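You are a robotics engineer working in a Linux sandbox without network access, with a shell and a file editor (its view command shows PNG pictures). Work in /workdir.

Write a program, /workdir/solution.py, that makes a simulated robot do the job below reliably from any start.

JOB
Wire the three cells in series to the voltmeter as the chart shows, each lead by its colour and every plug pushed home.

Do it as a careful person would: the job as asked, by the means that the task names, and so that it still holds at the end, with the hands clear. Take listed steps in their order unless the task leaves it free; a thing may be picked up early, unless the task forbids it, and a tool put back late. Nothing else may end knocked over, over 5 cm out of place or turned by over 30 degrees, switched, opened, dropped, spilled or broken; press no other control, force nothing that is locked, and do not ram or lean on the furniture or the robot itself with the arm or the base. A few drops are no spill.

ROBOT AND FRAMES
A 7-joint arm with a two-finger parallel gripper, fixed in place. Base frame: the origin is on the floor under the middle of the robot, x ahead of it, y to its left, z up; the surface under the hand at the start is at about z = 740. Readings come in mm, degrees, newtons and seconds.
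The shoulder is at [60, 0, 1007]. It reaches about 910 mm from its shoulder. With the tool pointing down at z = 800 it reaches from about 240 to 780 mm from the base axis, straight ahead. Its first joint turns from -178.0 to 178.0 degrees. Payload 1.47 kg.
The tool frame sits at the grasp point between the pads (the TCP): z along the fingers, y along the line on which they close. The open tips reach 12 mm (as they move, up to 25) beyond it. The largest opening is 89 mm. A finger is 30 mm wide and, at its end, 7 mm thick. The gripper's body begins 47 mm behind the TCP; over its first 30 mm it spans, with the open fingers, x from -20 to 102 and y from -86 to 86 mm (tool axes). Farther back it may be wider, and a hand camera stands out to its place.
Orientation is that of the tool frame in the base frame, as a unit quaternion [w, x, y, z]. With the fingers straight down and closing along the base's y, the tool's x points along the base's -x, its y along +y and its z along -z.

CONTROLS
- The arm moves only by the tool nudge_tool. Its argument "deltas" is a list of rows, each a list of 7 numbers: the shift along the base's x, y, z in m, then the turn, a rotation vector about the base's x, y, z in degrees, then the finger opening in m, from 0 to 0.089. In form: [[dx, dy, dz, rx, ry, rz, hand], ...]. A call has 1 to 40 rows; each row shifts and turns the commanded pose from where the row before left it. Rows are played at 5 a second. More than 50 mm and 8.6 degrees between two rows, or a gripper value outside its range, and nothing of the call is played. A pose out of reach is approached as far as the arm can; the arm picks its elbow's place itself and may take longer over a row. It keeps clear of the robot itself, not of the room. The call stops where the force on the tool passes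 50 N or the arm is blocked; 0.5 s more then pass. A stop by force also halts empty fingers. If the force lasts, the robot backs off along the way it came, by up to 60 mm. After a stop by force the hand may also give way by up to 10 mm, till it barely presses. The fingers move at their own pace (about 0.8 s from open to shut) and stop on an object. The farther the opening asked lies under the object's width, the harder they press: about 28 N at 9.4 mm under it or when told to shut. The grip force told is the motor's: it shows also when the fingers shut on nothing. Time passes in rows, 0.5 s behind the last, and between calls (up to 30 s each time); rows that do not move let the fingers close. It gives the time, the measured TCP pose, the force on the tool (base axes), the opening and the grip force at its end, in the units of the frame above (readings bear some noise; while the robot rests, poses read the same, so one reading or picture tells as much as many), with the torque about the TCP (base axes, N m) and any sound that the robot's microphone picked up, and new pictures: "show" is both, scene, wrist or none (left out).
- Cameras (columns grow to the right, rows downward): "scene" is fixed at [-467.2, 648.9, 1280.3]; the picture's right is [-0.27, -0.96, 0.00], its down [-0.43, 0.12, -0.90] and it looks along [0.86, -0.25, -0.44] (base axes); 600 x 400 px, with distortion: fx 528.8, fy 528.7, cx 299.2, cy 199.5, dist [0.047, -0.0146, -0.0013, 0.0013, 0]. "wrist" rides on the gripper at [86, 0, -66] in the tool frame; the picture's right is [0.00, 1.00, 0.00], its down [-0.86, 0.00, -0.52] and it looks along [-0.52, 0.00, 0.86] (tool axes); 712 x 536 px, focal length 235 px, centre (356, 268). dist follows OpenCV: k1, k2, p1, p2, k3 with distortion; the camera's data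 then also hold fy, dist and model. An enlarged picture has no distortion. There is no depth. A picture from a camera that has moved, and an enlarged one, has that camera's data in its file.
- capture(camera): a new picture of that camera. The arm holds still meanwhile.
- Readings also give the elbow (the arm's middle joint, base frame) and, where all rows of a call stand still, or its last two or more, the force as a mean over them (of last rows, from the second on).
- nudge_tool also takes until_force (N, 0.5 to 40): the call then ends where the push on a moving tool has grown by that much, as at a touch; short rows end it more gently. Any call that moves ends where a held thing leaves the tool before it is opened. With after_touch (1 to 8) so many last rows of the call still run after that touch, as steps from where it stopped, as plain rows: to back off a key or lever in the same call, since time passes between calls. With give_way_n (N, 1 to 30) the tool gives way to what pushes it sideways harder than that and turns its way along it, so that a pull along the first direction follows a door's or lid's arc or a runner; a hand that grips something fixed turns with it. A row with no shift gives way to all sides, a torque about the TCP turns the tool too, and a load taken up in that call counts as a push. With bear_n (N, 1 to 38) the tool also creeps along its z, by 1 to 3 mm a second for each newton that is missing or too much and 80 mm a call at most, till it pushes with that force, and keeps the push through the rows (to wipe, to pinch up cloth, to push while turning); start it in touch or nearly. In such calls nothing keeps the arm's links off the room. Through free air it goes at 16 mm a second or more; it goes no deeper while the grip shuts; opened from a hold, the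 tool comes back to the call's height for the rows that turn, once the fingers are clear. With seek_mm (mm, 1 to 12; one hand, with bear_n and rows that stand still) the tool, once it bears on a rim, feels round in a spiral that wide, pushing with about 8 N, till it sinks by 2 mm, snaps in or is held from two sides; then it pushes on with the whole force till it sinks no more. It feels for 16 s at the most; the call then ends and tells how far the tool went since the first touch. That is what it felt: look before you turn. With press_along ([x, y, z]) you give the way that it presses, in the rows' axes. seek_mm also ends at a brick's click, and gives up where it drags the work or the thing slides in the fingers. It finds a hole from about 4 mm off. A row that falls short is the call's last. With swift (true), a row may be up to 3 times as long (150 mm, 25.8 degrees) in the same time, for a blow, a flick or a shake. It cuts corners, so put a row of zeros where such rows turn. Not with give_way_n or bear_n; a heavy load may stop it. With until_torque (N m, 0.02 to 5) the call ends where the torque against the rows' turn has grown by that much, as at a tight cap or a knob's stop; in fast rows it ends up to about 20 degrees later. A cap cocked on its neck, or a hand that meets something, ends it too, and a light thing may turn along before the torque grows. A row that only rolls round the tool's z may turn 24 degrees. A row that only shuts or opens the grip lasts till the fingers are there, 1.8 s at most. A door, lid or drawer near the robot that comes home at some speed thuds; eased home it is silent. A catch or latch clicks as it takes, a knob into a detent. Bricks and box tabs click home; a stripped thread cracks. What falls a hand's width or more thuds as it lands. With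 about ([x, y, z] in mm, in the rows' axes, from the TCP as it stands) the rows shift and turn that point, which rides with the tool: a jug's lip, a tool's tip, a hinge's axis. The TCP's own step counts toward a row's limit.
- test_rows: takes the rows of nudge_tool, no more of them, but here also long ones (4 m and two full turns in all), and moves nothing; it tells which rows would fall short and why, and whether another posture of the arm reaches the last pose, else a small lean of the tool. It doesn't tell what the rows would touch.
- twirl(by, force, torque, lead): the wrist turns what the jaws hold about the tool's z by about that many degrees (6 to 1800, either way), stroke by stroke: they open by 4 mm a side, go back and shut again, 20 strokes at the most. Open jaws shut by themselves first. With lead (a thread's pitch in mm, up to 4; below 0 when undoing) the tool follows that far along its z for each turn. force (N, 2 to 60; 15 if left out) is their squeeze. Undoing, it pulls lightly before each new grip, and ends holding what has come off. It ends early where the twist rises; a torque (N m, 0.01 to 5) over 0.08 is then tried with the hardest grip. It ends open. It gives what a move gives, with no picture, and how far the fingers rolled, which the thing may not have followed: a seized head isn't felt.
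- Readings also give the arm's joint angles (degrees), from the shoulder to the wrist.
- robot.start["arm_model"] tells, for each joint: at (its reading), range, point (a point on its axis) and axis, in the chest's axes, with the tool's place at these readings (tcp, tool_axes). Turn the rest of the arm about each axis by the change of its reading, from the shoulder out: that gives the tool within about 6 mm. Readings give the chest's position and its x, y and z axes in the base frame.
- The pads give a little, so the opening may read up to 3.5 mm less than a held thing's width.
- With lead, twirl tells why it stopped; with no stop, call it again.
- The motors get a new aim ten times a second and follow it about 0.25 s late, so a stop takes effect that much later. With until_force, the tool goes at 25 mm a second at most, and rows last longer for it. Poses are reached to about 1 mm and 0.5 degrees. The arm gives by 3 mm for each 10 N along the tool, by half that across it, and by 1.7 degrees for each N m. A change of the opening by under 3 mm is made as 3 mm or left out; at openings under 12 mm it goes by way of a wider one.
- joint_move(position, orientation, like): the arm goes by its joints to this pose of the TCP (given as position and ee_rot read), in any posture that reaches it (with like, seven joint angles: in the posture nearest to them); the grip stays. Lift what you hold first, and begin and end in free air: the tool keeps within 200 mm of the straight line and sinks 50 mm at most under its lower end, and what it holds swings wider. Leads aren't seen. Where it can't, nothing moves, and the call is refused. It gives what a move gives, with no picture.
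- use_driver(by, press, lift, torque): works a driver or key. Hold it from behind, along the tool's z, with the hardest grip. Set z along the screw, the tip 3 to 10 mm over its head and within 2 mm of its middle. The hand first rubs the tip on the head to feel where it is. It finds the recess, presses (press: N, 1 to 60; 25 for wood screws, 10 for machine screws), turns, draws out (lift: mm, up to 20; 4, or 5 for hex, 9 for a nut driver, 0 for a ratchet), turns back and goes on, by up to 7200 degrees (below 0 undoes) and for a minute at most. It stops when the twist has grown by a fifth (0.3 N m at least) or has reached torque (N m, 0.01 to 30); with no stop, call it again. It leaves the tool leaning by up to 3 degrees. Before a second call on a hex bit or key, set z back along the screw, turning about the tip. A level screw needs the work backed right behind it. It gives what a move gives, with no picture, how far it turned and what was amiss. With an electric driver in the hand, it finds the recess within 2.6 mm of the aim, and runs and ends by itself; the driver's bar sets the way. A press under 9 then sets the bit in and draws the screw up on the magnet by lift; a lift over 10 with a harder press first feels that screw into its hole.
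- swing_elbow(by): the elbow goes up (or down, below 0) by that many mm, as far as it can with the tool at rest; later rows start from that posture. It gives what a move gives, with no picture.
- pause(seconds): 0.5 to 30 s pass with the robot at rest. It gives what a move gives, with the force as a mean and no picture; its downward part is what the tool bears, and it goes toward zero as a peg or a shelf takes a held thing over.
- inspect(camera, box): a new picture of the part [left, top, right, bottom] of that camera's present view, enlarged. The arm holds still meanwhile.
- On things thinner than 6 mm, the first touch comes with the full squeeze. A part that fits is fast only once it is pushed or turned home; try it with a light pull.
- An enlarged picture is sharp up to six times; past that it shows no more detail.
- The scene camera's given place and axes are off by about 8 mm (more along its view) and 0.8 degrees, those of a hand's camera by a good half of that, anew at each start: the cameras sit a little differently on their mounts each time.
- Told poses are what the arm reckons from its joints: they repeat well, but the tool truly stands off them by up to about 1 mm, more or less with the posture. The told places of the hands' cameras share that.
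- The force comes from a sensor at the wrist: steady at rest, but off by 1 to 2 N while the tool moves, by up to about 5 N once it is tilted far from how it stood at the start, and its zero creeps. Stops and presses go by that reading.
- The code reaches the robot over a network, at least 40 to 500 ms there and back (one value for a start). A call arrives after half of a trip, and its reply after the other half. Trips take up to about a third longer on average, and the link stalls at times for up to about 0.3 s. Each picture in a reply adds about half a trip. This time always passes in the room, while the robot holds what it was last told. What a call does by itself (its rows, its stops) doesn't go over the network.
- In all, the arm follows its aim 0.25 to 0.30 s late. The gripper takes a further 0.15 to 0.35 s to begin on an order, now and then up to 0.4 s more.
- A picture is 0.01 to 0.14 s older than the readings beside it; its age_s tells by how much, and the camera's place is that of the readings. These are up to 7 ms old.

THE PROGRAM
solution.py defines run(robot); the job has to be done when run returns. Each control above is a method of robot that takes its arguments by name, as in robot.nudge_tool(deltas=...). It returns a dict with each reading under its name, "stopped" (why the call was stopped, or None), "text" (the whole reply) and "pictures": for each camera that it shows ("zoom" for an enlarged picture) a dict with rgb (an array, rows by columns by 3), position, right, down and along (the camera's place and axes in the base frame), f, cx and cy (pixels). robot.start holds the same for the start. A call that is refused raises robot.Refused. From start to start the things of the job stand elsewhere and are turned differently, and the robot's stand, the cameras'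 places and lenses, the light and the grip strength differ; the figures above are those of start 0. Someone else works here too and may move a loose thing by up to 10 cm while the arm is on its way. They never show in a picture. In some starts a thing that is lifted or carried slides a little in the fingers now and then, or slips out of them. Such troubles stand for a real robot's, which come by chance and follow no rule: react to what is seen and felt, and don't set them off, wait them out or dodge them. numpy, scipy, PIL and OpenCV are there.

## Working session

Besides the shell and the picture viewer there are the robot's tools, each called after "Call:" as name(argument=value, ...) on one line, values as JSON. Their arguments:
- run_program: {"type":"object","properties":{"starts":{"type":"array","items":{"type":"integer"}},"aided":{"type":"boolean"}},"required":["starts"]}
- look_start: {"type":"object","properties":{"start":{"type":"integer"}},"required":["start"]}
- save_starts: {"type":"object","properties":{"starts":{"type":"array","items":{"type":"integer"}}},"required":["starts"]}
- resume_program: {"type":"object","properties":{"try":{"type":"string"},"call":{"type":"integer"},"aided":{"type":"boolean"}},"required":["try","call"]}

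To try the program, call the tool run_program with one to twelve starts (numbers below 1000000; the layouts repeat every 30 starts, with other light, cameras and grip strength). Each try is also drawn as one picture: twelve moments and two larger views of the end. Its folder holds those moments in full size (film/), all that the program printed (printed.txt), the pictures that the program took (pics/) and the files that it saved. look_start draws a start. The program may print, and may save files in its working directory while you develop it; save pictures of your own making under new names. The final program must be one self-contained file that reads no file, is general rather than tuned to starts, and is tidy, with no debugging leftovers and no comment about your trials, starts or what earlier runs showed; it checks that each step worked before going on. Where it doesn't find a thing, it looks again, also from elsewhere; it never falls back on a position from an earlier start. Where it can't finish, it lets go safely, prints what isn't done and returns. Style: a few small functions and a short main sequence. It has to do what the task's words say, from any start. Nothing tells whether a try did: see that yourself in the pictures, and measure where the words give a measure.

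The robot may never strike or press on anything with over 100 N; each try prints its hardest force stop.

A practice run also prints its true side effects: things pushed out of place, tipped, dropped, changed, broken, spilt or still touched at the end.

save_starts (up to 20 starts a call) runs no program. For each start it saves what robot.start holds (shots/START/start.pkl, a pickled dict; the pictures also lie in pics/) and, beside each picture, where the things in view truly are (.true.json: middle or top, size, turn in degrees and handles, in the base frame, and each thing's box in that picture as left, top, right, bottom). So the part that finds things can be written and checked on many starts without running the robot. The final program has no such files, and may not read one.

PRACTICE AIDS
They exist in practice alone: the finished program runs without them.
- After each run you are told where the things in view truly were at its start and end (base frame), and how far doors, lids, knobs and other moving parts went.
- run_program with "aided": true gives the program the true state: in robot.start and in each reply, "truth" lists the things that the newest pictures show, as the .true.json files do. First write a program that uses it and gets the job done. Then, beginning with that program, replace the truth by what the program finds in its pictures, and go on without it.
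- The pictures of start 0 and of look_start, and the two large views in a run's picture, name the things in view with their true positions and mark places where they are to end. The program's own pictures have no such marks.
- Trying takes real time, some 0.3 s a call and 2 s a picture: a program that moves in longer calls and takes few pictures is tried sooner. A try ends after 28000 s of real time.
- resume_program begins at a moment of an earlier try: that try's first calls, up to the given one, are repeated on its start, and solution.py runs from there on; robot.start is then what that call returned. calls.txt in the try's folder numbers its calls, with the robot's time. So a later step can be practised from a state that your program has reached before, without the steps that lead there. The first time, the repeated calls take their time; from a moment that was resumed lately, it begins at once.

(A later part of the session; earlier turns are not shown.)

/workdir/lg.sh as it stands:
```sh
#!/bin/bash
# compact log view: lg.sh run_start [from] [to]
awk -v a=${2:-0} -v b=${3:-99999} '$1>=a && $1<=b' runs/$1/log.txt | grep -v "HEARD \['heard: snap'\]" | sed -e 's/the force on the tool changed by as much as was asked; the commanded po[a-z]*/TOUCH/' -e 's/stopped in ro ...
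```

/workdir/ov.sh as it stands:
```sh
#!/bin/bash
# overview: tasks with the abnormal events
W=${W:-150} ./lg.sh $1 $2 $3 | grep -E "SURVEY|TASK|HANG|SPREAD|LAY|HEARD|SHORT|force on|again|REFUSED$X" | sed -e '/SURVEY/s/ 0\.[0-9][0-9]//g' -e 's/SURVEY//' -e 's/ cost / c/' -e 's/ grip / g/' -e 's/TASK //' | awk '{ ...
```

Call:
run_program(starts=[3,5,6,19], aided=true)

```text
start 3: the program ran to its end; ended at 791 s after 291 calls; force stops 0; side effects: none; picture: runs/019_start3/film.png
truly, at the start (base frame, mm): yellow test lead middle [524.0, 95.0, 743.0]; yellow banana plug middle [488.0, 189.0, 747.0], turned -16.0 degrees; yellow banana plug middle [604.0, 157.0, 747.0], turned -16.0 degrees; blue test lead middle [286.0, 275.0, 744.0]; blue banana plug middle [286.0, 375.0, 747.0], turned -37.0 degrees; blue banana plug middle [382.0, 303.0, 747.0], turned -37.0 degrees; red test lead middle [369.0, 282.0, 743.0]; red banana plug middle [424.0, 367.0, 747.0], turned -69.0 degrees; red banana plug middle [466.0, 254.0, 747.0], turned -70.0 degrees; black test lead middle [433.0, 328.0, 742.0]; black banana plug middle [244.0, 631.0, 747.0], turned -36.0 degrees
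truly, at the end (base frame, mm): yellow test lead middle [322.0, 447.0, 763.0]; yellow banana plug middle [345.0, 533.0, 786.0], turned -45.0 degrees; yellow banana plug middle [405.0, 472.0, 786.0], turned -45.0 degrees; blue test lead middle [419.0, 347.0, 766.0]; blue banana plug middle [444.0, 434.0, 786.0], turned -45.0 degrees; blue banana plug middle [504.0, 373.0, 786.0], turned -45.0 degrees; red test lead middle [520.0, 249.0, 763.0]; red banana plug middle [543.0, 335.0, 786.0], turned -45.0 degrees; red banana plug middle [614.0, 263.0, 786.0], turned 27.0 degrees; black test lead middle [397.0, 311.0, 751.0]; black banana plug middle [306.0, 571.0, 786.0], turned -45.0 degrees; black banana plug middle [652.0, 225.0, 786.0], turned -45.0 degrees
rounds 11 0.2 0.2 0.0 0.2 -0.2 0.0 0.2 0.0
All eight plugs are home.

start 5: the program ran to its end; ended at 715 s after 261 calls; force stops 0; side effects: none; picture: runs/019_start5/film.png
truly, at the start (base frame, mm): yellow test lead middle [510.0, 271.0, 745.0]; yellow banana plug middle [564.0, 355.0, 747.0], turned -71.0 degrees; yellow banana plug middle [607.0, 243.0, 747.0], turned -69.0 degrees; blue test lead middle [174.0, 541.0, 743.0]; blue banana plug middle [229.0, 625.0, 747.0], turned -68.0 degrees; blue banana plug middle [270.0, 516.0, 747.0], turned -69.0 degrees; red test lead middle [417.0, 378.0, 743.0]; red banana plug middle [432.0, 477.0, 747.0], turned -45.0 degrees; red banana plug middle [517.0, 392.0, 747.0], turned -45.0 degrees; black test lead middle [406.0, 389.0, 744.0]; black banana plug middle [282.0, 739.0, 747.0], turned -32.0 degrees; black banana plug middle [734.0, 278.0, 747.0], turned -39.0 degrees
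truly, at the end (base frame, mm): yellow test lead middle [322.0, 518.0, 763.0]; yellow banana plug middle [345.0, 603.0, 786.0], turned -45.0 degrees; yellow banana plug middle [405.0, 543.0, 786.0], turned -45.0 degrees; blue test lead middle [419.0, 418.0, 766.0]; blue banana plug middle [444.0, 504.0, 786.0], turned -45.0 degrees; blue banana plug middle [504.0, 444.0, 786.0], turned -45.0 degrees; red test lead middle [523.0, 317.0, 763.0]; red banana plug middle [543.0, 405.0, 786.0], turned -45.0 degrees; red banana plug middle [614.0, 334.0, 786.0], turned -45.0 degrees; black test lead middle [371.0, 360.0, 751.0]; black banana plug middle [306.0, 642.0, 786.0], turned -45.0 degrees; black banana plug middle [652.0, 296.0, 786.0], turned -45.0 degrees; wiring chart middle [643.0, 621.0, 873.0], turned -44.0 degrees
rounds 11 0.0 -0.2 0.0 0.0 0.2 0.2 0.2 0.0
All eight plugs are home.

start 6: the program ran to its end; ended at 770 s after 295 calls; force stops 0; side effects: none; picture: runs/019_start6/film.png
truly, at the start (base frame, mm): yellow test lead middle [591.0, 80.0, 744.0]; yellow banana plug middle [557.0, 174.0, 747.0], turned -19.0 degrees; yellow banana plug middle [673.0, 140.0, 747.0], turned -17.0 degrees; blue test lead middle [244.0, 369.0, 746.0]; blue banana plug middle [262.0, 467.0, 747.0], turned -48.0 degrees; blue banana plug middle [346.0, 381.0, 747.0], turned -48.0 degrees; red test lead middle [349.0, 350.0, 743.0]; red banana plug middle [413.0, 427.0, 747.0], turned -76.0 degrees; red banana plug middle [442.0, 310.0, 747.0], turned -76.0 degrees; black test lead middle [417.0, 256.0, 742.0]; black banana plug middle [231.0, 559.0, 747.0], turned -36.0 degrees; black banana plug middle [760.0, 164.0, 747.0], turned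 -37.0 degrees
truly, at the end (base frame, mm): yellow test lead middle [356.0, 414.0, 762.0]; yellow banana plug middle [380.0, 497.0, 786.0], turned -45.0 degrees; yellow banana plug middle [441.0, 437.0, 786.0], turned -45.0 degrees; blue test lead middle [455.0, 312.0, 764.0]; blue banana plug middle [479.0, 398.0, 786.0], turned -45.0 degrees; blue banana plug middle [539.0, 337.0, 786.0], turned -45.0 degrees; red test lead middle [560.0, 209.0, 763.0]; red banana plug middle [578.0, 299.0, 786.0], turned -45.0 degrees; red banana plug middle [649.0, 228.0, 786.0], turned -45.0 degrees; black test lead middle [405.0, 263.0, 751.0]; black banana plug middle [342.0, 536.0, 786.0], turned -45.0 degrees; black banana plug middle [688.0, 190.0, 786.0], turned -45.0 degrees
rounds 9 0.2 0.0 0.0 0.0 0.0 0.5 -0.5
rounds 11 0.5 0.0 0.0 0.0 0.0 0.5 -0.5 -0.5
All eight plugs are home.

start 19: the program ran to its end; ended at 669 s after 227 calls; force stops 0; side effects: none; picture: runs/019_start19/film.png
truly, at the start (base frame, mm): yellow test lead middle [462.0, 235.0, 743.0]; yellow banana plug middle [489.0, 332.0, 747.0], turned -52.0 degrees; yellow banana plug middle [563.0, 237.0, 747.0], turned -52.0 degrees; blue test lead middle [251.0, 369.0, 744.0]; blue banana plug middle [265.0, 469.0, 747.0], turned -42.0 degrees; blue banana plug middle [349.0, 386.0, 747.0], turned -42.0 degrees; red test lead middle [354.0, 262.0, 743.0]; red banana plug middle [402.0, 344.0, 747.0], turned -71.0 degrees; red banana plug middle [457.0, 237.0, 747.0], turned -70.0 degrees; black test lead middle [380.0, 216.0, 743.0]; black banana plug middle [245.0, 543.0, 747.0], turned -43.0 degrees; black banana plug middle [714.0, 78.0, 747.0], turned -46.0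 degrees
truly, at the end (base frame, mm): yellow test lead middle [355.0, 414.0, 762.0]; yellow banana plug middle [380.0, 497.0, 786.0], turned -45.0 degrees; yellow banana plug middle [441.0, 437.0, 786.0], turned -45.0 degrees; blue test lead middle [454.0, 314.0, 763.0]; blue banana plug middle [479.0, 398.0, 786.0], turned -45.0 degrees; blue banana plug middle [540.0, 338.0, 786.0], turned -45.0 degrees; red test lead middle [558.0, 211.0, 764.0]; red banana plug middle [578.0, 299.0, 786.0], turned -45.0 degrees; red banana plug middle [649.0, 228.0, 786.0], turned -45.0 degrees; black test lead middle [409.0, 278.0, 751.0]; black banana plug middle [342.0, 536.0, 786.0], turned -45.0 degrees; black banana plug middle [688.0, 190.0, 786.0], turned -45.0 degrees; wiring chart middle [730.0, 500.0, 873.0], turned -39.0 degrees
rounds 9 0.2 0.0 -0.2 0.0 0.0 -0.2 -0.2 -0.5
All eight plugs are home.
```

```bash
cd /workdir && for s in 3 5 6 19; do echo == $s; W=170 ./ov.sh 019_start$s | sed 's/array//g'; done
```

```text
== 3
18  2 13 bla(-88,-11,10) bla(564,91,7) blu(123,-164,8) blu(241,-146,8) red(226,-70,-24) red(335,-122,-25) yel(397,-152,31) y
18  yellow [502. -93.] side 1 -> Zn2 lay c-5.64 g0.26
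24  SPREAD 555 1
27  HANG [554. -6. 353.] [('yel', ([545., -58., 62.]))] [10 16 1 89 25 48 133]
28  LAY [645. -107. 30.5] 0.00
37  2 14 bla(-87,-11,10) bla(564,92,10) blu(123,-164,8) blu(242,-147,8) red(226,-71,-24) red(335,-122,-24) yel(549,-88,-13)
37  red [226. -71.] side -1 -> Cu3 seat c0.09 g0.02
43  SPREAD 435 1
47  HANG [434. -5. 354.] [('red', ([447., -58., 64.]))] [25 5 -3 103 24 43 138]
62  2 11 bla(-88,-11,10) bla(564,92,8) blu(123,-163,14) blu(234,-137,15) red(441,-84,16) yel(548,-88,-13) yel(645,-92,2)
62  red [441. -84.] side 1 -> V+ seat c1.38 g1.26
71  LAY [415.6 -156.4 30.5] -15.14
80  2 11 bla(-87,-11,11) bla(564,92,8) blu(123,-163,14) blu(235,-137,15) red(419,-145,-28) yel(548,-89,-13) yel(645,-91,2)
80  red [419. -145.] side 1 -> V+ seat c1.05 g0.46
109  2 8 bla(-87,-11,11) bla(564,92,7) blu(123,-163,14) blu(235,-138,14) yel(548,-89,-13) yel(645,-91,2)
109  blue [235. -138.] side 1 -> Zn3 seat c0.23 g0.05
115  SPREAD 194 1
118  HANG [182. -7. 354.] [('blu', ([188., -60., 65.]))] [45 -2 1 111 24 42 138]
140  2 6 bla(-88,-11,10) bla(565,92,8) blu(187,-97,4) yel(548,-89,-12) yel(645,-92,2)
140  blue [187. -97.] side -1 -> Cu2 seat c1.26 g0.78
169  2 6 bla(-88,-11,10) bla(564,92,8) yel(549,-88,-13) yel(645,-92,1)
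169  yellow [645. -92.] side 1 -> Zn2 seat c0.05 g0.00
175  SPREAD 54 -1
179  HANG [58. -7. 355.] [('yel', ([46., -53., 63.]))] [27 3 39 106 -27 43 -136]
195  2 3 bla(-88,-11,10) bla(565,92,8) yel(37,-85,3)
195  yellow [37. -85.] side -1 -> Cu1 seat c0.08 g0.03
223  2 2 bla(-88,-11,11) bla(564,92,8)
223  black [-88. -11.] side -1 -> Zn1 seat c5.12 g5.09
244  2 1 bla(564,96,6)
244  black [564. 96.] cord side -1 -> COM lay c6.05 g0.98
250  LAY [460. -240. 29.] -45.09
259  2 1 bla(503,-97,2)
259  black [503. -97.] side 1 -> COM seat c2.61 g0.02
== 5
18  2 9 bla(-84,43,12) bla(558,35,7) blu(-43,-77,-23) blu(63,-126,-25) red(206,-37,-1) red(325,-38,-0) yel(384,-31,-25) yel(
18  yellow [494. -80.] side -1 -> Zn2 lay c-5.63 g0.19
24  SPREAD 515 1
28  HANG [513. -5. 355.] [('yel', ([504., -55., 62.]))] [32 16 -13 89 28 47 137]
29  LAY [605. -107. 30.5] 0.00
38  2 12 bla(-84,43,13) bla(558,35,9) blu(-44,-77,-23) blu(63,-126,-25) red(206,-37,-0) red(325,-37,0) yel(511,-87,-14) yel
38  red [206. -37.] side -1 -> Cu3 seat c0.12 g0.05
44  SPREAD 435 1
48  HANG [432. -5. 354.] [('red', ([447., -52., 63.]))] [40 11 -14 95 27 45 137]
73  2 8 bla(-84,42,11) bla(559,35,7) blu(-44,-77,-23) blu(63,-126,-25) red(442,-82,-4) yel(511,-87,-14) yel(603,-91,2)
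73  red [442. -82.] side 1 -> V+ seat c0.62 g0.59
94  2 7 bla(-84,42,12) bla(559,35,7) blu(-44,-78,-23) blu(63,-126,-25) yel(510,-87,-13) yel(603,-91,2)
94  blue [63. -126.] side -1 -> Zn3 seat c1.08 g0.97
100  SPREAD 194 -1
103  HANG [202. -6. 355.] [('blu', ([182., -50., 59.]))] [50 8 6 99 -24 44 -139]
118  2 6 bla(-83,42,10) bla(558,35,9) blu(184,-74,-1) yel(511,-87,-15) yel(602,-91,2)
118  blue [184. -74.] side -1 -> Cu2 seat c0.26 g0.14
139  2 4 bla(-83,42,11) bla(559,35,9) yel(511,-87,-14) yel(603,-91,2)
139  yellow [603. -91.] side 1 -> Zn2 seat c0.22 g0.18
145  SPREAD 54 -1
149  HANG [56. -7. 354.] [('yel', ([44., -54., 61.]))] [27 22 52 88 -45 53 -128]
164  2 3 bla(-83,42,11) bla(558,35,7) yel(47,-81,1)
164  yellow [47. -81.] side -1 -> Cu1 seat c0.32 g0.28
185  2 3 bla(-83,42,10) bla(558,35,9)
185  black [-83. 42.] cord side -1 -> Zn1 lay c5.48 g0.48
191  LAY [-20. -140. 29.] 0.52
200  2 2 bla(-40,-41,10) bla(558,35,14)
200  black [-40. -41.] side -1 -> Zn1 seat c0.03 g0.00
221  2 1 bla(558,35,15)
221  black [558. 35.] cord side 1 -> COM lay c5.43 g0.43
227  LAY [520. -140. 29.] 20.68
236  2 1 bla(506,-49,19)
236  black [506. -49.] side 1 -> COM seat c0.06 g0.00
== 6
18  2 9 bla(-93,-71,10) bla(559,24,10) blu(-7,-116,-3) blu(114,-117,-3) red(129,-36,-31) red(232,-99,-33) yel(409,-112,28) y
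18  yellow [515. -54.] side 1 -> Zn2 lay c-5.89 g0.04
24  SPREAD 515 1
27  HANG [515. -4. 354.] [('yel', ([504., -54., 64.]))] [8 17 3 87 25 49 133]
28  LAY [605. -107. 30.5] 0.00
39  3 11 bla(-93,-71,11) bla(560,25,9) blu(-7,-116,-3) blu(114,-117,-3) red(129,-36,-32) red(232,-99,-32) yel(512,-94,-13) y
39  red [232. -99.] side -1 -> V+ seat c0.13 g0.01
45  SPREAD 334 1
49  HANG [329. -4. 354.] [('red', ([321., -56., 61.]))] [22 2 5 107 23 42 139]
59  LAY [413.4 -205.6 30.5] -23.01
68  2 10 bla(-93,-71,9) bla(559,24,11) blu(-3,-112,30) blu(161,-74,-2) red(333,-78,-17) red(421,-190,-27) yel(512,-94,-13)
68  red [421. -190.] side 1 -> V+ seat c0.40 g0.27
74  SPREAD 334 1
77  HANG [330. -5. 354.] [('red', ([324., -58., 66.]))] [28 2 -2 107 24 42 138]
92  2 8 bla(-93,-72,10) bla(559,24,9) blu(-3,-112,30) blu(161,-75,-2) red(326,-87,12) yel(512,-94,-13) yel(606,-91,3)
92  red [326. -87.] side 1 -> Cu3 seat c0.93 g0.83
120  3 8 bla(-92,-71,8) bla(559,25,9) blu(-3,-112,30) blu(161,-74,-2) yel(512,-94,-13) yel(606,-91,3)
120  blue [161. -74.] side -1 -> Zn3 seat c0.13 g0.01
126  SPREAD 194 1
130  HANG [184. -8. 355.] [('blu', ([185., -59., 60.]))] [18 -3 22 112 26 42 137]
146  2 5 bla(-93,-72,9) bla(559,24,9) blu(192,-84,4) yel(512,-94,-13) yel(606,-91,3)
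146  blue [192. -84.] side 1 -> Cu2 seat c0.46 g0.00
167  2 6 bla(-93,-72,10) bla(559,24,8) yel(512,-94,-13) yel(606,-91,3)
167  yellow [512. -94.] side 1 -> Cu1 seat c0.04 g0.01
173  SPREAD 140 -1
177  HANG [149. -7. 354.] [('yel', ([151., -59., 64.]))] [27 -2 25 111 -22 42 -140]
192  2 3 bla(-92,-71,6) bla(559,24,8) yel(145,-81,3)
192  yellow [145. -81.] side -1 -> Zn2 seat c2.97 g0.00
220  2 2 bla(-93,-71,9) bla(559,24,11)
220  black [-93. -71.] side -1 -> Zn1 seat c0.16 g0.12
241  2 1 bla(561,16,-165)
255  3 2 bla(559,25,11)
255  black [559. 25.] cord side 1 -> COM lay c5.38 g0.37
261  LAY [520. -140. 29.] 10.61
270  2 1 bla(515,-55,11)
270  black [515. -55.] side 1 -> COM seat c2.58 g0.00
== 19
18  2 13 bla(-75,-72,2) bla(586,-69,-2) blu(-10,-112,3) blu(108,-111,2) red(175,-102,-26) red(291,-139,-25) yel(248,-49,-6)
18  yellow [367. -64.] side 1 -> Zn2 lay c-5.76 g0.22
24  SPREAD 655 1
27  HANG [654. -5. 354.] [('yel', ([640., -54., 63.]))] [-3 42 5 48 23 66 130]
28  LAY [745. -107. 30.5] 0.00
33  move SHORT left [2.5 -1.5 54.6] F [-0.5, 0.1, 0.4] J [-8 63 -2 25 14 83 126] o 26.00 ['out of reach, approached as far as the arm can: row 1 (row 1: the arm is s
37  2 9 bla(-75,-72,2) bla(586,-69,-1) blu(-10,-112,3) blu(109,-111,2) red(177,-99,18) red(317,-78,2) yel(649,-87,-15) yel(
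37  red [177. -99.] side 1 -> Cu3 seat c0.08 g0.01
43  SPREAD 435 1
46  HANG [436. -5. 354.] [('red', ([444., -55., 65.]))] [30 9 -13 99 26 44 138]
61  2 10 bla(-75,-73,4) bla(586,-69,-1) blu(-10,-112,3) blu(109,-111,2) red(439,-86,-14) yel(649,-87,-15) yel(743,-89,4)
61  red [439. -86.] side 1 -> V+ seat c0.08 g0.04
82  2 8 bla(-75,-72,4) bla(586,-69,-1) blu(-10,-112,3) blu(109,-111,2) yel(649,-87,-15) yel(743,-90,4)
82  blue [-10. -112.] side -1 -> Cu2 seat c0.10 g0.05
88  SPREAD 280 1
92  HANG [274. -6. 355.] [('blu', ([291., -53., 63.]))] [36 -1 -4 109 23 42 139]
107  2 9 bla(-89,-72,-7) bla(587,-70,-17) blu(293,-77,2) yel(649,-87,-14) yel(743,-90,4)
107  blue [293. -77.] side 1 -> Zn3 seat c0.10 g0.03
128  2 6 bla(-89,-72,-8) bla(587,-70,-17) yel(649,-87,-15) yel(743,-90,4)
128  yellow [649. -87.] side 1 -> Cu1 seat c0.02 g0.00
134  SPREAD 140 -1
138  HANG [150. -6. 354.] [('yel', ([151., -56., 66.]))] [5 -3 46 111 -21 41 -140]
153  2 4 bla(-89,-72,-8) bla(587,-70,-17) yel(140,-83,4)
153  yellow [140. -83.] side -1 -> Zn2 seat c0.49 g0.00
174  2 2 bla(-89,-72,-6) bla(587,-70,-18)
174  black [587. -70.] side 1 -> COM seat c0.04 g0.00
195  2 1 bla(-89,-72,-8)
195  black [-89. -72.] side -1 -> Zn1 seat c0.08 g0.00
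```

View /workdir/runs/019_start3/film.png

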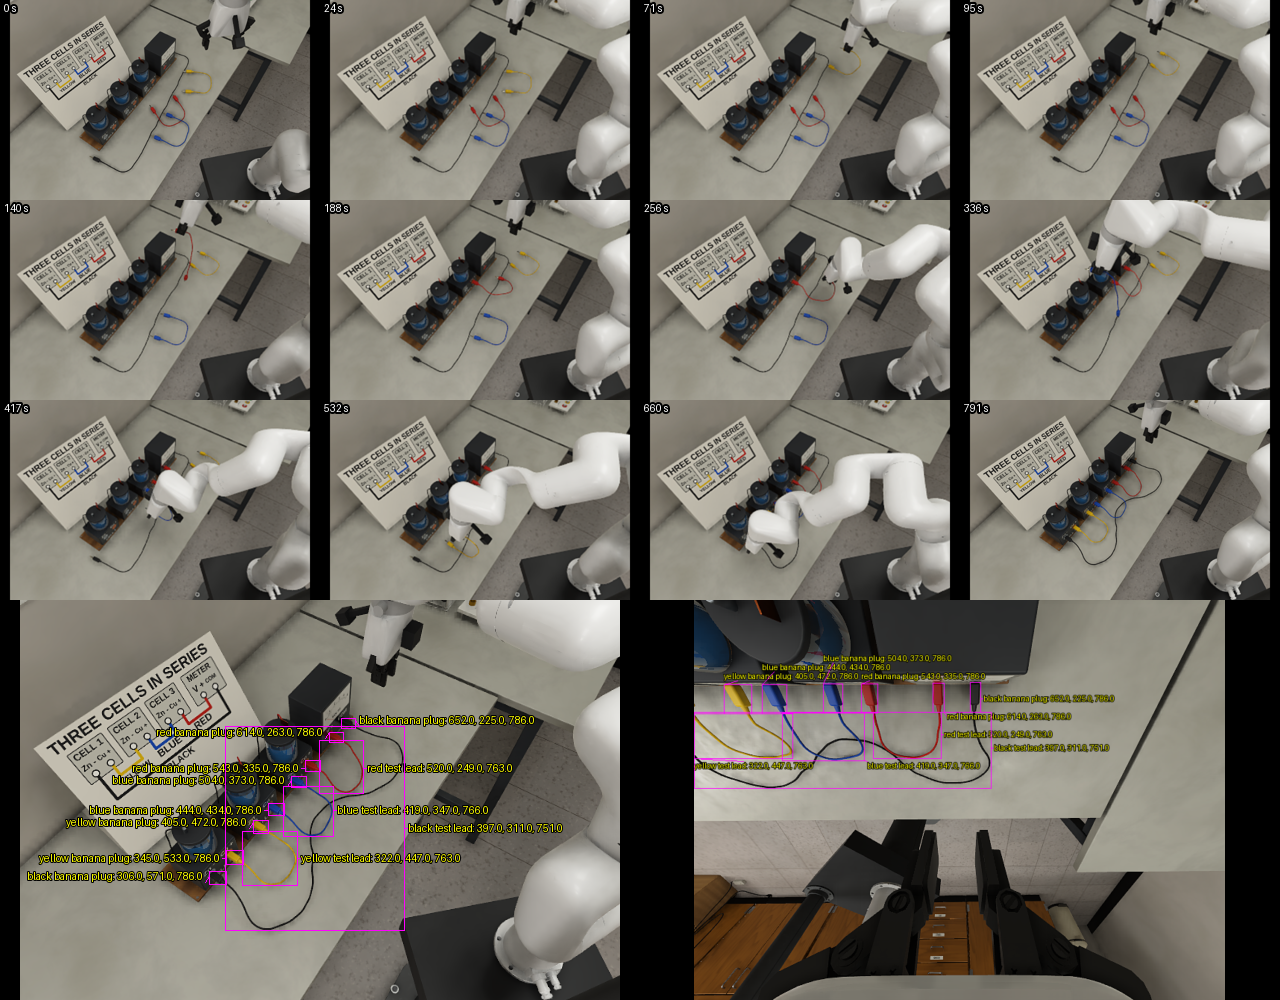

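```bash
cd /workdir && ./lg.sh 019_start3 62 100 | grep -v -E "swing|opts|SURVEY"; ./lg.sh 019_start6 39 60 | grep -v -E "swing|opts"; grep -h -E " (poke|held) " runs/019_start*/log.txt | awk '$3=="held"{h=$0} $3=="poke"{print h; print $0}' | sed -E 's/ +/ /g; s/ J \[.*//; s/^ ?[0-9]+ [0-9]+s //' | paste - - | cut -c1-190
```

```text
 62 192s TASK red [441. -84.] side 1 -> V+ seat cost 1.38 grip 1.26
 65 199s hover 0.86 roll 0 [4. -2.7 0. ] -2.64 <4.5,0.3,-3,-87> clutter 1.73
 68 206s grip 13.90 [0.0, 0.0, 0.2] [-0.1 -0. -0.1]
 71 211s held red edge -1.6 pin 4.7 fill 61 fit 0.85 p 7.5 reach 0.0 y -1.3 z 2.0 true [-3.8 -0.5 0.3] (-129.0, 76) o 13.90 J [38 19 -18 116 5 50 153]
 71 211s LAY [415.6 -156.4 30.5] -15.14
 73 218s move row 9: TOUCH left [-0.1 0.8 -1. ] F [0.2, 0.2, 0.6] J [35 16 -10 141 25 10 151] o 13.90 
 80 237s TASK red [419. -145.] side 1 -> V+ seat cost 1.05 grip 0.46
 83 246s hover 0.88 roll 45 [2.6 -2.3 2.9] -1.91 <0.0,-0.2,0,-0> clutter 0.09
 86 252s grip 19.60 [-0.3, -0.1, 0.4] [0.2 -0.4 -0.9]
 89 258s held red edge 0.5 pin 3.4 fill 68 fit 1.00 p 0.0 reach 0.0 y 0.0 z 2.8 true [0.2 -0.8 1.4] (-68.0, 70) o 19.60 J [68 28 -50 115 24 54 139]
 91 262s hole V+ -0.16 0.04 0.74
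 92 264s aim [0.2 6.2 0.2]
 93 266s move row 7: TOUCH left [8.7 9.2 1.1] F [0.0, -0.3, 0.1] J [58 32 -37 113 44 34 127] o 19.60 
 93 266s poke [0.7 -0.5 0.1] [0.2 -0.2 0.1]
 96 272s held red edge 0.4 pin 3.4 fill 68 fit 1.00 p 0.0 reach 0.1 y 0.0 z 2.7 true [-0.6 -1.2 2. ] (-66.0, 73) o 19.60 J [67 27 -50 116 23 53 140]
 98 276s hole V+ -0.19 0.41 0.76
 99 278s aim [0.1 5.7 -0.4]
100 280s move row 9: TOUCH left [5. 3.4 0.6] F [-1.2, -0.3, -0.8] J [57 33 -36 112 44 34 127] o 19.60 
100 280s poke [1.4 -5.9 0.9] [-0.6 -1.1 -0.8]
 39 97s SURVEY 3 11 bla(-93,-71,11) 0.67 bla(560,25,9) 0.72 blu(-7,-116,-3) 0.69 blu(114,-117,-3) 0.70 red(129,-36,-32) 0.73 red(232,-99,-32) 0.70 yel(512,-94,-13) 0.70 yel(606,-91,3) 0.71
 39 97s TASK red [232. -99.] side -1 -> V+ seat cost 0.13 grip 0.01
 42 103s hover 0.91 roll 0 [-1.1 2.1 0. ] 0.67 <-1.3,1.5,0,-0> clutter 0.09
 45 110s grip 14.10 [-0.1, 0.2, -0.6] [-0.2 -0.2 -0.8]
 45 110s SPREAD 334 1
 49 140s HANG [329. -4. 354.] [('red', array([321., -56., 61.]))] [22 2 5 107 23 42 139]
 52 157s held red edge -0.5 pin 3.3 fill 62 fit 0.82 p -0.4 reach 0.0 y 1.2 z 1.6 true [2.1 -0.3 0.8] (-45.0, 80) o 14.10 J [21 22 -5 111 -1 51 152]
 54 161s hole V+ -0.23 -0.06 0.67
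 55 162s aim [-0.1 6.3 0.2]
 56 164s move row 8: TOUCH left [5.3 4.5 3.3] F [1.7, 0.4, -5.2] J [17 29 2 110 12 28 143] o 14.10 
 56 164s poke [0.3 -2.6 3.1] [0.9 1.5 -5.2]
 59 170s held red edge 0.2 pin 5.7 fill 65 fit 0.85 p 9.3 reach -2.0 y 0.8 z 5.0 true [1.9 0.2 0.5] (-45.0, 78) o 14.10 J [22 22 -6 111 0 52 152]
 59 170s LAY [413.4 -205.6 30.5] -23.01
held red edge 0.4 pin 2.7 fill 66 fit 0.84 p 0.3 reach 0.0 y -1.1 z 2.0 true [0.4 1. 1.1] (-45.0, 70) o 14.00	poke [-0.4 -6.9 -0.9] [ 1.3 2.1 -0.9]
held red edge -0.2 pin 2.7 fill 55 fit 0.84 p -0.1 reach 0.0 y -0.8 z 1.3 true [0.5 0.8 1.1] (-45.0, 70) o 14.00	poke [ -0.1 -10.5 -0.7] [-0.8 -4.9 2.5]
held blue edge -2.2 pin 2.8 fill 57 fit 0.84 p -0.3 reach 0.0 y -0.4 z -0.8 true [-0.2 0.7 -0.4] (-45.0, 70) o 14.00	poke [-0.3 -7.1 0.5] [-0.4 2.3 0. ]
held blue edge -2.2 pin 2.7 fill 52 fit 0.84 p -0.7 reach 0.0 y -0.8 z -0.9 true [-0.7 0.1 -0.3] (-45.0, 70) o 14.00	poke [ -0.2 -11. 1.1] [-0.2 -2.8 -1.5]
held yellow edge -1.3 pin 2.7 fill 63 fit 0.84 p -0.4 reach 0.0 y -2.2 z 0.1 true [-0.6 -1.2 0.1] (-45.0, 70) o 14.00	poke [-1.6 -7.3 0.3] [ 1. 2.3 -0.6]
held yellow edge -0.5 pin 1.4 fill 63 fit 0.76 p -5.4 reach 0.0 y -1.0 z -0.4 true [-0.4 -0.2 1.3] (-45.0, 66) o 14.00	poke [-0.7 -7.5 -0.4] [-0. 2.3 0.2]
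held black edge -0.4 pin 2.9 fill 68 fit 0.83 p 0.7 reach 0.0 y -0.2 z 1.3 true [0.7 0.8 1.3] (-45.0, 70) o 14.00	poke [ 0.6 -8.1 -0.2] [1.3 2.8 0. ]
held black edge 0.3 pin 2.7 fill 72 fit 0.84 p 0.4 reach 0.0 y -0.8 z 1.9 true [1.4 0. 0.6] (-45.0, 70) o 14.00	poke [-0.4 0.8 0.2] [0.3 0.1 0.5]
held black edge -0.2 pin 2.7 fill 69 fit 0.84 p 0.3 reach 1.4 y -0.9 z 1.3 true [1.5 0.2 1.1] (-45.0, 70) o 14.00	poke [ -0.2 -10.7 -0.1] [ 1. -4.1 2. ]
held red edge -0.6 pin 2.7 fill 64 fit 0.84 p -0.2 reach 0.0 y -1.2 z 0.9 true [-0.6 -1.3 1.4] (-45.0, 70) o 13.90	poke [-0.3 -8. -0.1] [ 0.9 2.4 -1.1]
held red edge 0.5 pin 3.4 fill 68 fit 1.00 p 0.0 reach 0.0 y 0.0 z 2.8 true [ 0.2 -0.8 1.4] (-68.0, 70) o 19.60	poke [ 0.7 -0.5 0.1] [ 0.2 -0.2 0.1]
held red edge 0.4 pin 3.4 fill 68 fit 1.00 p 0.0 reach 0.1 y 0.0 z 2.7 true [-0.6 -1.2 2. ] (-66.0, 73) o 19.60	poke [ 1.4 -5.9 0.9] [-0.6 -1.1 -0.8]
held blue edge 0.1 pin 2.7 fill 69 fit 0.84 p 0.1 reach 0.0 y -0.9 z 1.6 true [ 0.5 -0.5 0.6] (-45.0, 70) o 13.90	poke [ 0.1 -0.3 0.1] [ 0.1 -0.1 0.4]
held blue edge -0.1 pin 2.7 fill 68 fit 0.84 p 0.1 reach 0.3 y -0.6 z 1.4 true [ 0.7 -0.1 0.8] (-45.0, 70) o 13.90	poke [ 0.4 -10.7 -0.3] [ 0.1 -5.2 2.4]
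held blue edge -0.0 pin 2.7 fill 67 fit 0.84 p 0.0 reach 0.0 y -1.1 z 1.5 true [ 5.5 -0.7 -1.3] (-46.0, 71) o 13.90	poke [0.9 5.6 0.2] [ 0.1 -0.6 0.6]
held blue edge -2.4 pin 3.1 fill 54 fit 0.85 p 1.3 reach 6.2 y -0.9 z -0.7 true [ 6. -0.4 -1.6] (-45.0, 72) o 13.90	poke [ 0.1 -8.5 0. ] [ 0.6 2.2 -0.6]
held yellow edge -3.5 pin 2.0 fill 43 fit 0.81 p -4.3 reach 0.0 y -0.9 z -3.1 true [ 0.9 -0.7 -2.1] (-45.0, 68) o 13.90	poke [ -0.2 -10.7 -0.1] [ 1.1 -3.9 1.8]
held yellow edge -1.2 pin 2.7 fill 63 fit 0.84 p -0.5 reach 0.0 y -0.7 z 0.2 true [ 4.7 -0.3 -1.5] (-45.0, 70) o 13.90	poke [-0. 3.4 0.1] [ 0.2 -0.5 0.6]
held yellow edge -3.3 pin 2.7 fill 53 fit 0.84 p -0.7 reach 4.0 y -1.1 z -2.1 true [ 4.2 -1. -1.2] (-45.0, 70) o 13.90	poke [-0.6 -8.8 0.1] [-0.5 2.5 -1.3]
held black edge 0.3 pin 2.7 fill 72 fit 0.84 p 0.2 reach 0.0 y -0.6 z 1.9 true [ 1.5 -1.1 1.1] (-45.0, 70) o 13.90	poke [-0.3 -9.8 -0.5] [-0. -3.5 1.8]
held black edge -1.0 pin 2.7 fill 65 fit 0.84 p -0.4 reach 0.0 y -0.6 z 0.4 true [ 0.8 -0.5 -0.6] (-45.0, 70) o 13.90	poke [-0.1 -0.2 -0. ] [-0.1 -0.2 0.3]
held black edge -1.0 pin 2.7 fill 65 fit 0.84 p -0.4 reach 0.4 y -0.8 z 0.4 true [ 0.5 -0.8 -0.4] (-45.0, 70) o 13.90	poke [ 0.3 -7.1 -0.7] [-0.2 1.9 -0.7]
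held red edge -1.0 pin 3.9 fill 64 fit 0.85 p 2.3 reach 0.0 y 0.8 z 1.7 true [ 1.7 -0.1 1.5] (-45.0, 72) o 13.90	poke [ 0.1 -6.7 0.5] [ 0.8 2.8 -1.6]
held red edge -2.0 pin 3.8 fill 59 fit 0.85 p 1.4 reach 0.0 y 1.1 z 0.5 true [0.6 0.5 1.2] (-45.0, 73) o 13.90	poke [ 0.2 -7.8 1.6] [ 0.1 2.1 -3.1]
held red edge -3.6 pin 3.4 fill 49 fit 0.85 p -1.0 reach 0.0 y 0.3 z -1.6 true [ 2.4 -0.2 -1.9] (-45.0, 70) o 13.90	poke [ -0.1 -10.2 0. ] [-0.4 -5.7 1.8]
held blue edge -5.0 pin 5.1 fill 45 fit 0.85 p 5.3 reach 0.0 y 0.6 z -1.3 true [ 1.4 0.5 -2.6] (-45.0, 74) o 13.90	poke [ -0.3 -10.2 0.8] [-0.3 -2.8 -1.2]
held blue edge -3.0 pin 3.5 fill 55 fit 0.85 p -0.3 reach 0.0 y 0.5 z -0.9 true [ 2.1 -0.2 -1. ] (-45.0, 70) o 13.90	poke [-0.1 -9.9 0.7] [-1.3 -2.6 -1.4]
held yellow edge -5.2 pin 4.1 fill 44 fit 0.85 p 1.1 reach 0.0 y 0.7 z -2.6 true [ 1.4 0.7 -2.1] (-45.0, 71) o 13.90	poke [ 0.1 -10.1 0.6] [ 0.5 -2.5 -0.9]
held yellow edge -2.4 pin 3.4 fill 58 fit 0.85 p -0.6 reach 0.0 y 1.2 z -0.3 true [1.3 0.4 0.3] (-45.0, 70) o 13.90	poke [ 0.4 -7.3 0.5] [-2.2 2.9 -1.5]
held black edge -3.1 pin 3.6 fill 54 fit 0.85 p -0.1 reach 0.0 y 0.6 z -0.9 true [-0. 0.2 0.2] (-45.0, 70) o 13.90	poke [-0.4 -8.4 0.4] [-0.7 2.7 -1.3]
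held black edge -4.7 pin 3.8 fill 47 fit 0.85 p -0.1 reach 0.0 y 1.2 z -2.4 true [-4. -0.4 1. ] (-45.0, 70) o 13.90	poke [ 0.5 -5. -0.4] [ 0.1 -0.3 -0.9]
held red edge -0.5 pin 3.3 fill 62 fit 0.82 p -0.4 reach 0.0 y 1.2 z 1.6 true [ 2.1 -0.3 0.8] (-45.0, 80) o 14.10	poke [ 0.3 -2.6 3.1] [ 0.9 1.5 -5.2]
held red edge -1.0 pin 3.1 fill 58 fit 0.85 p -1.5 reach 0.0 y 0.6 z 0.9 true [1.5 0. 1.2] (-45.0, 69) o 14.10	poke [-0.3 -7. -0.2] [ 0.8 3. -1.7]
held red edge -5.3 pin 3.9 fill 40 fit 0.85 p 0.0 reach 0.0 y 1.6 z -2.9 true [ 1. 0.3 -3. ] (-45.0, 70) o 14.10	poke [ 0.7 -7. 1.4] [-0. 2.8 -3.8]
held blue edge -4.8 pin 5.3 fill 46 fit 0.85 p 5.9 reach 0.0 y 1.1 z -0.9 true [ 0.7 -0. -2.4] (-45.0, 75) o 14.10	poke [ 0. -7. 1.6] [-0.2 3.3 -2.9]
held blue edge -4.2 pin 3.6 fill 49 fit 0.85 p -0.8 reach 0.0 y 1.3 z -2.1 true [ 0.8 0.2 -1.8] (-45.0, 69) o 14.10	poke [ -0. -10.5 -0.3] [-0.7 -4.2 1.5]
held yellow edge -4.1 pin 3.8 fill 49 fit 0.85 p 0.1 reach 0.0 y 0.4 z -1.7 true [ 1.5 -0.4 -1.8] (-45.0, 70) o 14.10	poke [-0.5 -6.7 -0.3] [ 0.3 2.1 -0.7]
held yellow edge -4.7 pin 3.2 fill 47 fit 0.85 p -2.6 reach 0.0 y 0.6 z -3.1 true [ 0.1 -0.2 -1.6] (-45.0, 68) o 14.10	poke [ 0.2 -1. 0.4] [-0.1 -0.6 0.1]
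held yellow edge -4.3 pin 3.1 fill 48 fit 0.85 p -3.0 reach -0.4 y 0.8 z -2.7 true [ 0.2 -0.3 -1.6] (-45.0, 67) o 14.10	poke [ 0. -6.9 -0.3] [ 0.1 2.6 -0.9]
held black edge -1.4 pin 3.4 fill 63 fit 0.85 p -0.4 reach 0.0 y 0.6 z 0.8 true [ 0.8 -0.1 1.5] (-45.0, 70) o 14.10	poke [-0.4 -7.3 0.2] [-0.7 2.7 -0.7]
held black edge -2.3 pin 3.7 fill 58 fit 0.85 p 0.5 reach 0.0 y 1.4 z 0.1 true [0.4 0.1 0.6] (-45.0, 70) o 14.10	poke [ 0.2 -8.5 0.2] [ 0.1 2.7 -0.8]
```

```bash
cd /workdir && grep -E " (TASK|hover) " runs/019_start*/log.txt | awk '/TASK/{c=$0; sub(/.*TASK /,"",c); sub(/ .*/,"",c)} /hover/{f=$0; sub(/\/log.*/,"",f); sub(/.*start/,"",f); n=$0; sub(/.*txt: */,"",n); sub(/ .*/,"",n); e=$0; sub(/.*</,"",e); sub(/>.*/,"",e); q=$0; sub(/.*hover /,"",q); sub(/ .*/,"",q); printf "%s:%s %s %s <%s> c%s | ", f,n,substr(c,1,3),q,e,$NF}' | fold -w 200; echo; ./lg.sh 019_start6 238 256 | grep -v swing
```

```text
19:21 yel 0.90 <0.1,-1.2,0,-1> c0.15 | 19:40 red 0.92 <-0.3,-1.1,0,-0> c0.20 | 19:64 red 0.92 <-0.1,-1.6,0,-1> c0.10 | 19:85 blu 0.92 <-0.0,-0.1,0,-0> c0.08 | 19:110 blu 0.91 <0.5,-1.0,0,-0> c0.27 | 1
9:131 yel 0.89 <-0.1,-1.1,0,0> c0.23 | 19:156 yel 0.88 <1.6,-0.7,-1,0> c0.14 | 19:177 bla 0.86 <0.2,-1.9,0,-2> c0.00 | 19:198 bla 0.89 <-0.7,0.7,0,1> c0.00 | 3:21 yel 0.90 <0.3,-0.5,0,-0> c0.55 | 3:40
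 red 0.92 <-0.1,0.0,0,-1> c0.07 | 3:65 red 0.86 <4.5,0.3,-3,-87> c1.73 | 3:83 red 0.88 <0.0,-0.2,0,-0> c0.09 | 3:112 blu 0.92 <0.4,0.4,0,-0> c0.26 | 3:143 blu 0.88 <2.0,0.3,-1,-90> c1.90 | 3:172 yel 0
.88 <1.0,-0.7,0,0> c0.54 | 3:198 yel 0.75 <-3.7,-0.1,0,1> c0.36 | 3:226 bla 0.74 <-0.7,0.3,0,-2> c0.00 | 3:262 bla 0.85 <0.1,-0.3,0,1> c0.01 | 5:21 yel 0.90 <-2.4,0.3,0,-0> c0.15 | 5:41 red 0.92 <-1.5
,0.1,0,-0> c0.27 | 5:76 red 0.91 <-2.0,1.1,0,1> c0.32 | 5:97 blu 0.90 <-1.5,0.0,0,-0> c1.24 | 5:121 blu 0.92 <-1.7,1.2,0,1> c0.26 | 5:142 yel 0.88 <-1.8,0.7,0,-0> c0.36 | 5:167 yel 0.91 <-1.5,1.2,0,0>
 c0.19 | 5:203 bla 0.85 <-1.5,0.5,0,-0> c0.00 | 5:239 bla 0.61 <3.7,1.3,0,2> c0.00 | 6:21 yel 0.90 <-0.8,0.9,0,0> c0.24 | 6:42 red 0.91 <-1.3,1.5,0,-0> c0.09 | 6:71 red 0.90 <-0.8,0.6,-1,0> c0.06 | 6:
95 red 0.92 <-1.4,1.4,0,0> c0.46 | 6:123 blu 0.91 <-1.2,1.7,0,-0> c0.39 | 6:149 blu 0.92 <-0.9,0.8,0,0> c0.46 | 6:170 yel 0.88 <-0.5,1.1,0,-1> c0.38 | 6:195 yel 0.90 <-0.7,0.9,0,1> c0.32 | 6:223 bla 0
.84 <-1.5,0.9,0,1> c0.00 | 6:273 bla 0.79 <-0.7,1.0,0,-0> c0.00 | 
241 664s SURVEY 2 1 bla(561,16,-165) 0.53
241 664s opts COM:l-inf COM:s+inf
243 667s GAP Cu1 0.00 119.75 14.25 3.50
243 667s GAP Zn1 -0.25 117.25 13.75 3.25
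245 669s GAP Cu2 -0.25 117.25 14.25 3.25
245 669s GAP Zn2 -0.25 117.00 14.25 3.75
247 671s GAP Cu3 -0.25 116.00 14.25 3.50
247 671s GAP Zn3 0.25 120.00 13.75 3.50
249 674s GAP V+ -0.75 113.00 14.00 3.50
249 674s GAP COM -15.00 -2.00 0.00 0.00
255 681s SURVEY 3 2 bla(559,25,11) 0.69
255 681s opts COM:k+5.4 COM:l-inf COM:s+inf
255 681s TASK black [559. 25.] cord side 1 -> COM lay cost 5.38 grip 0.37
```

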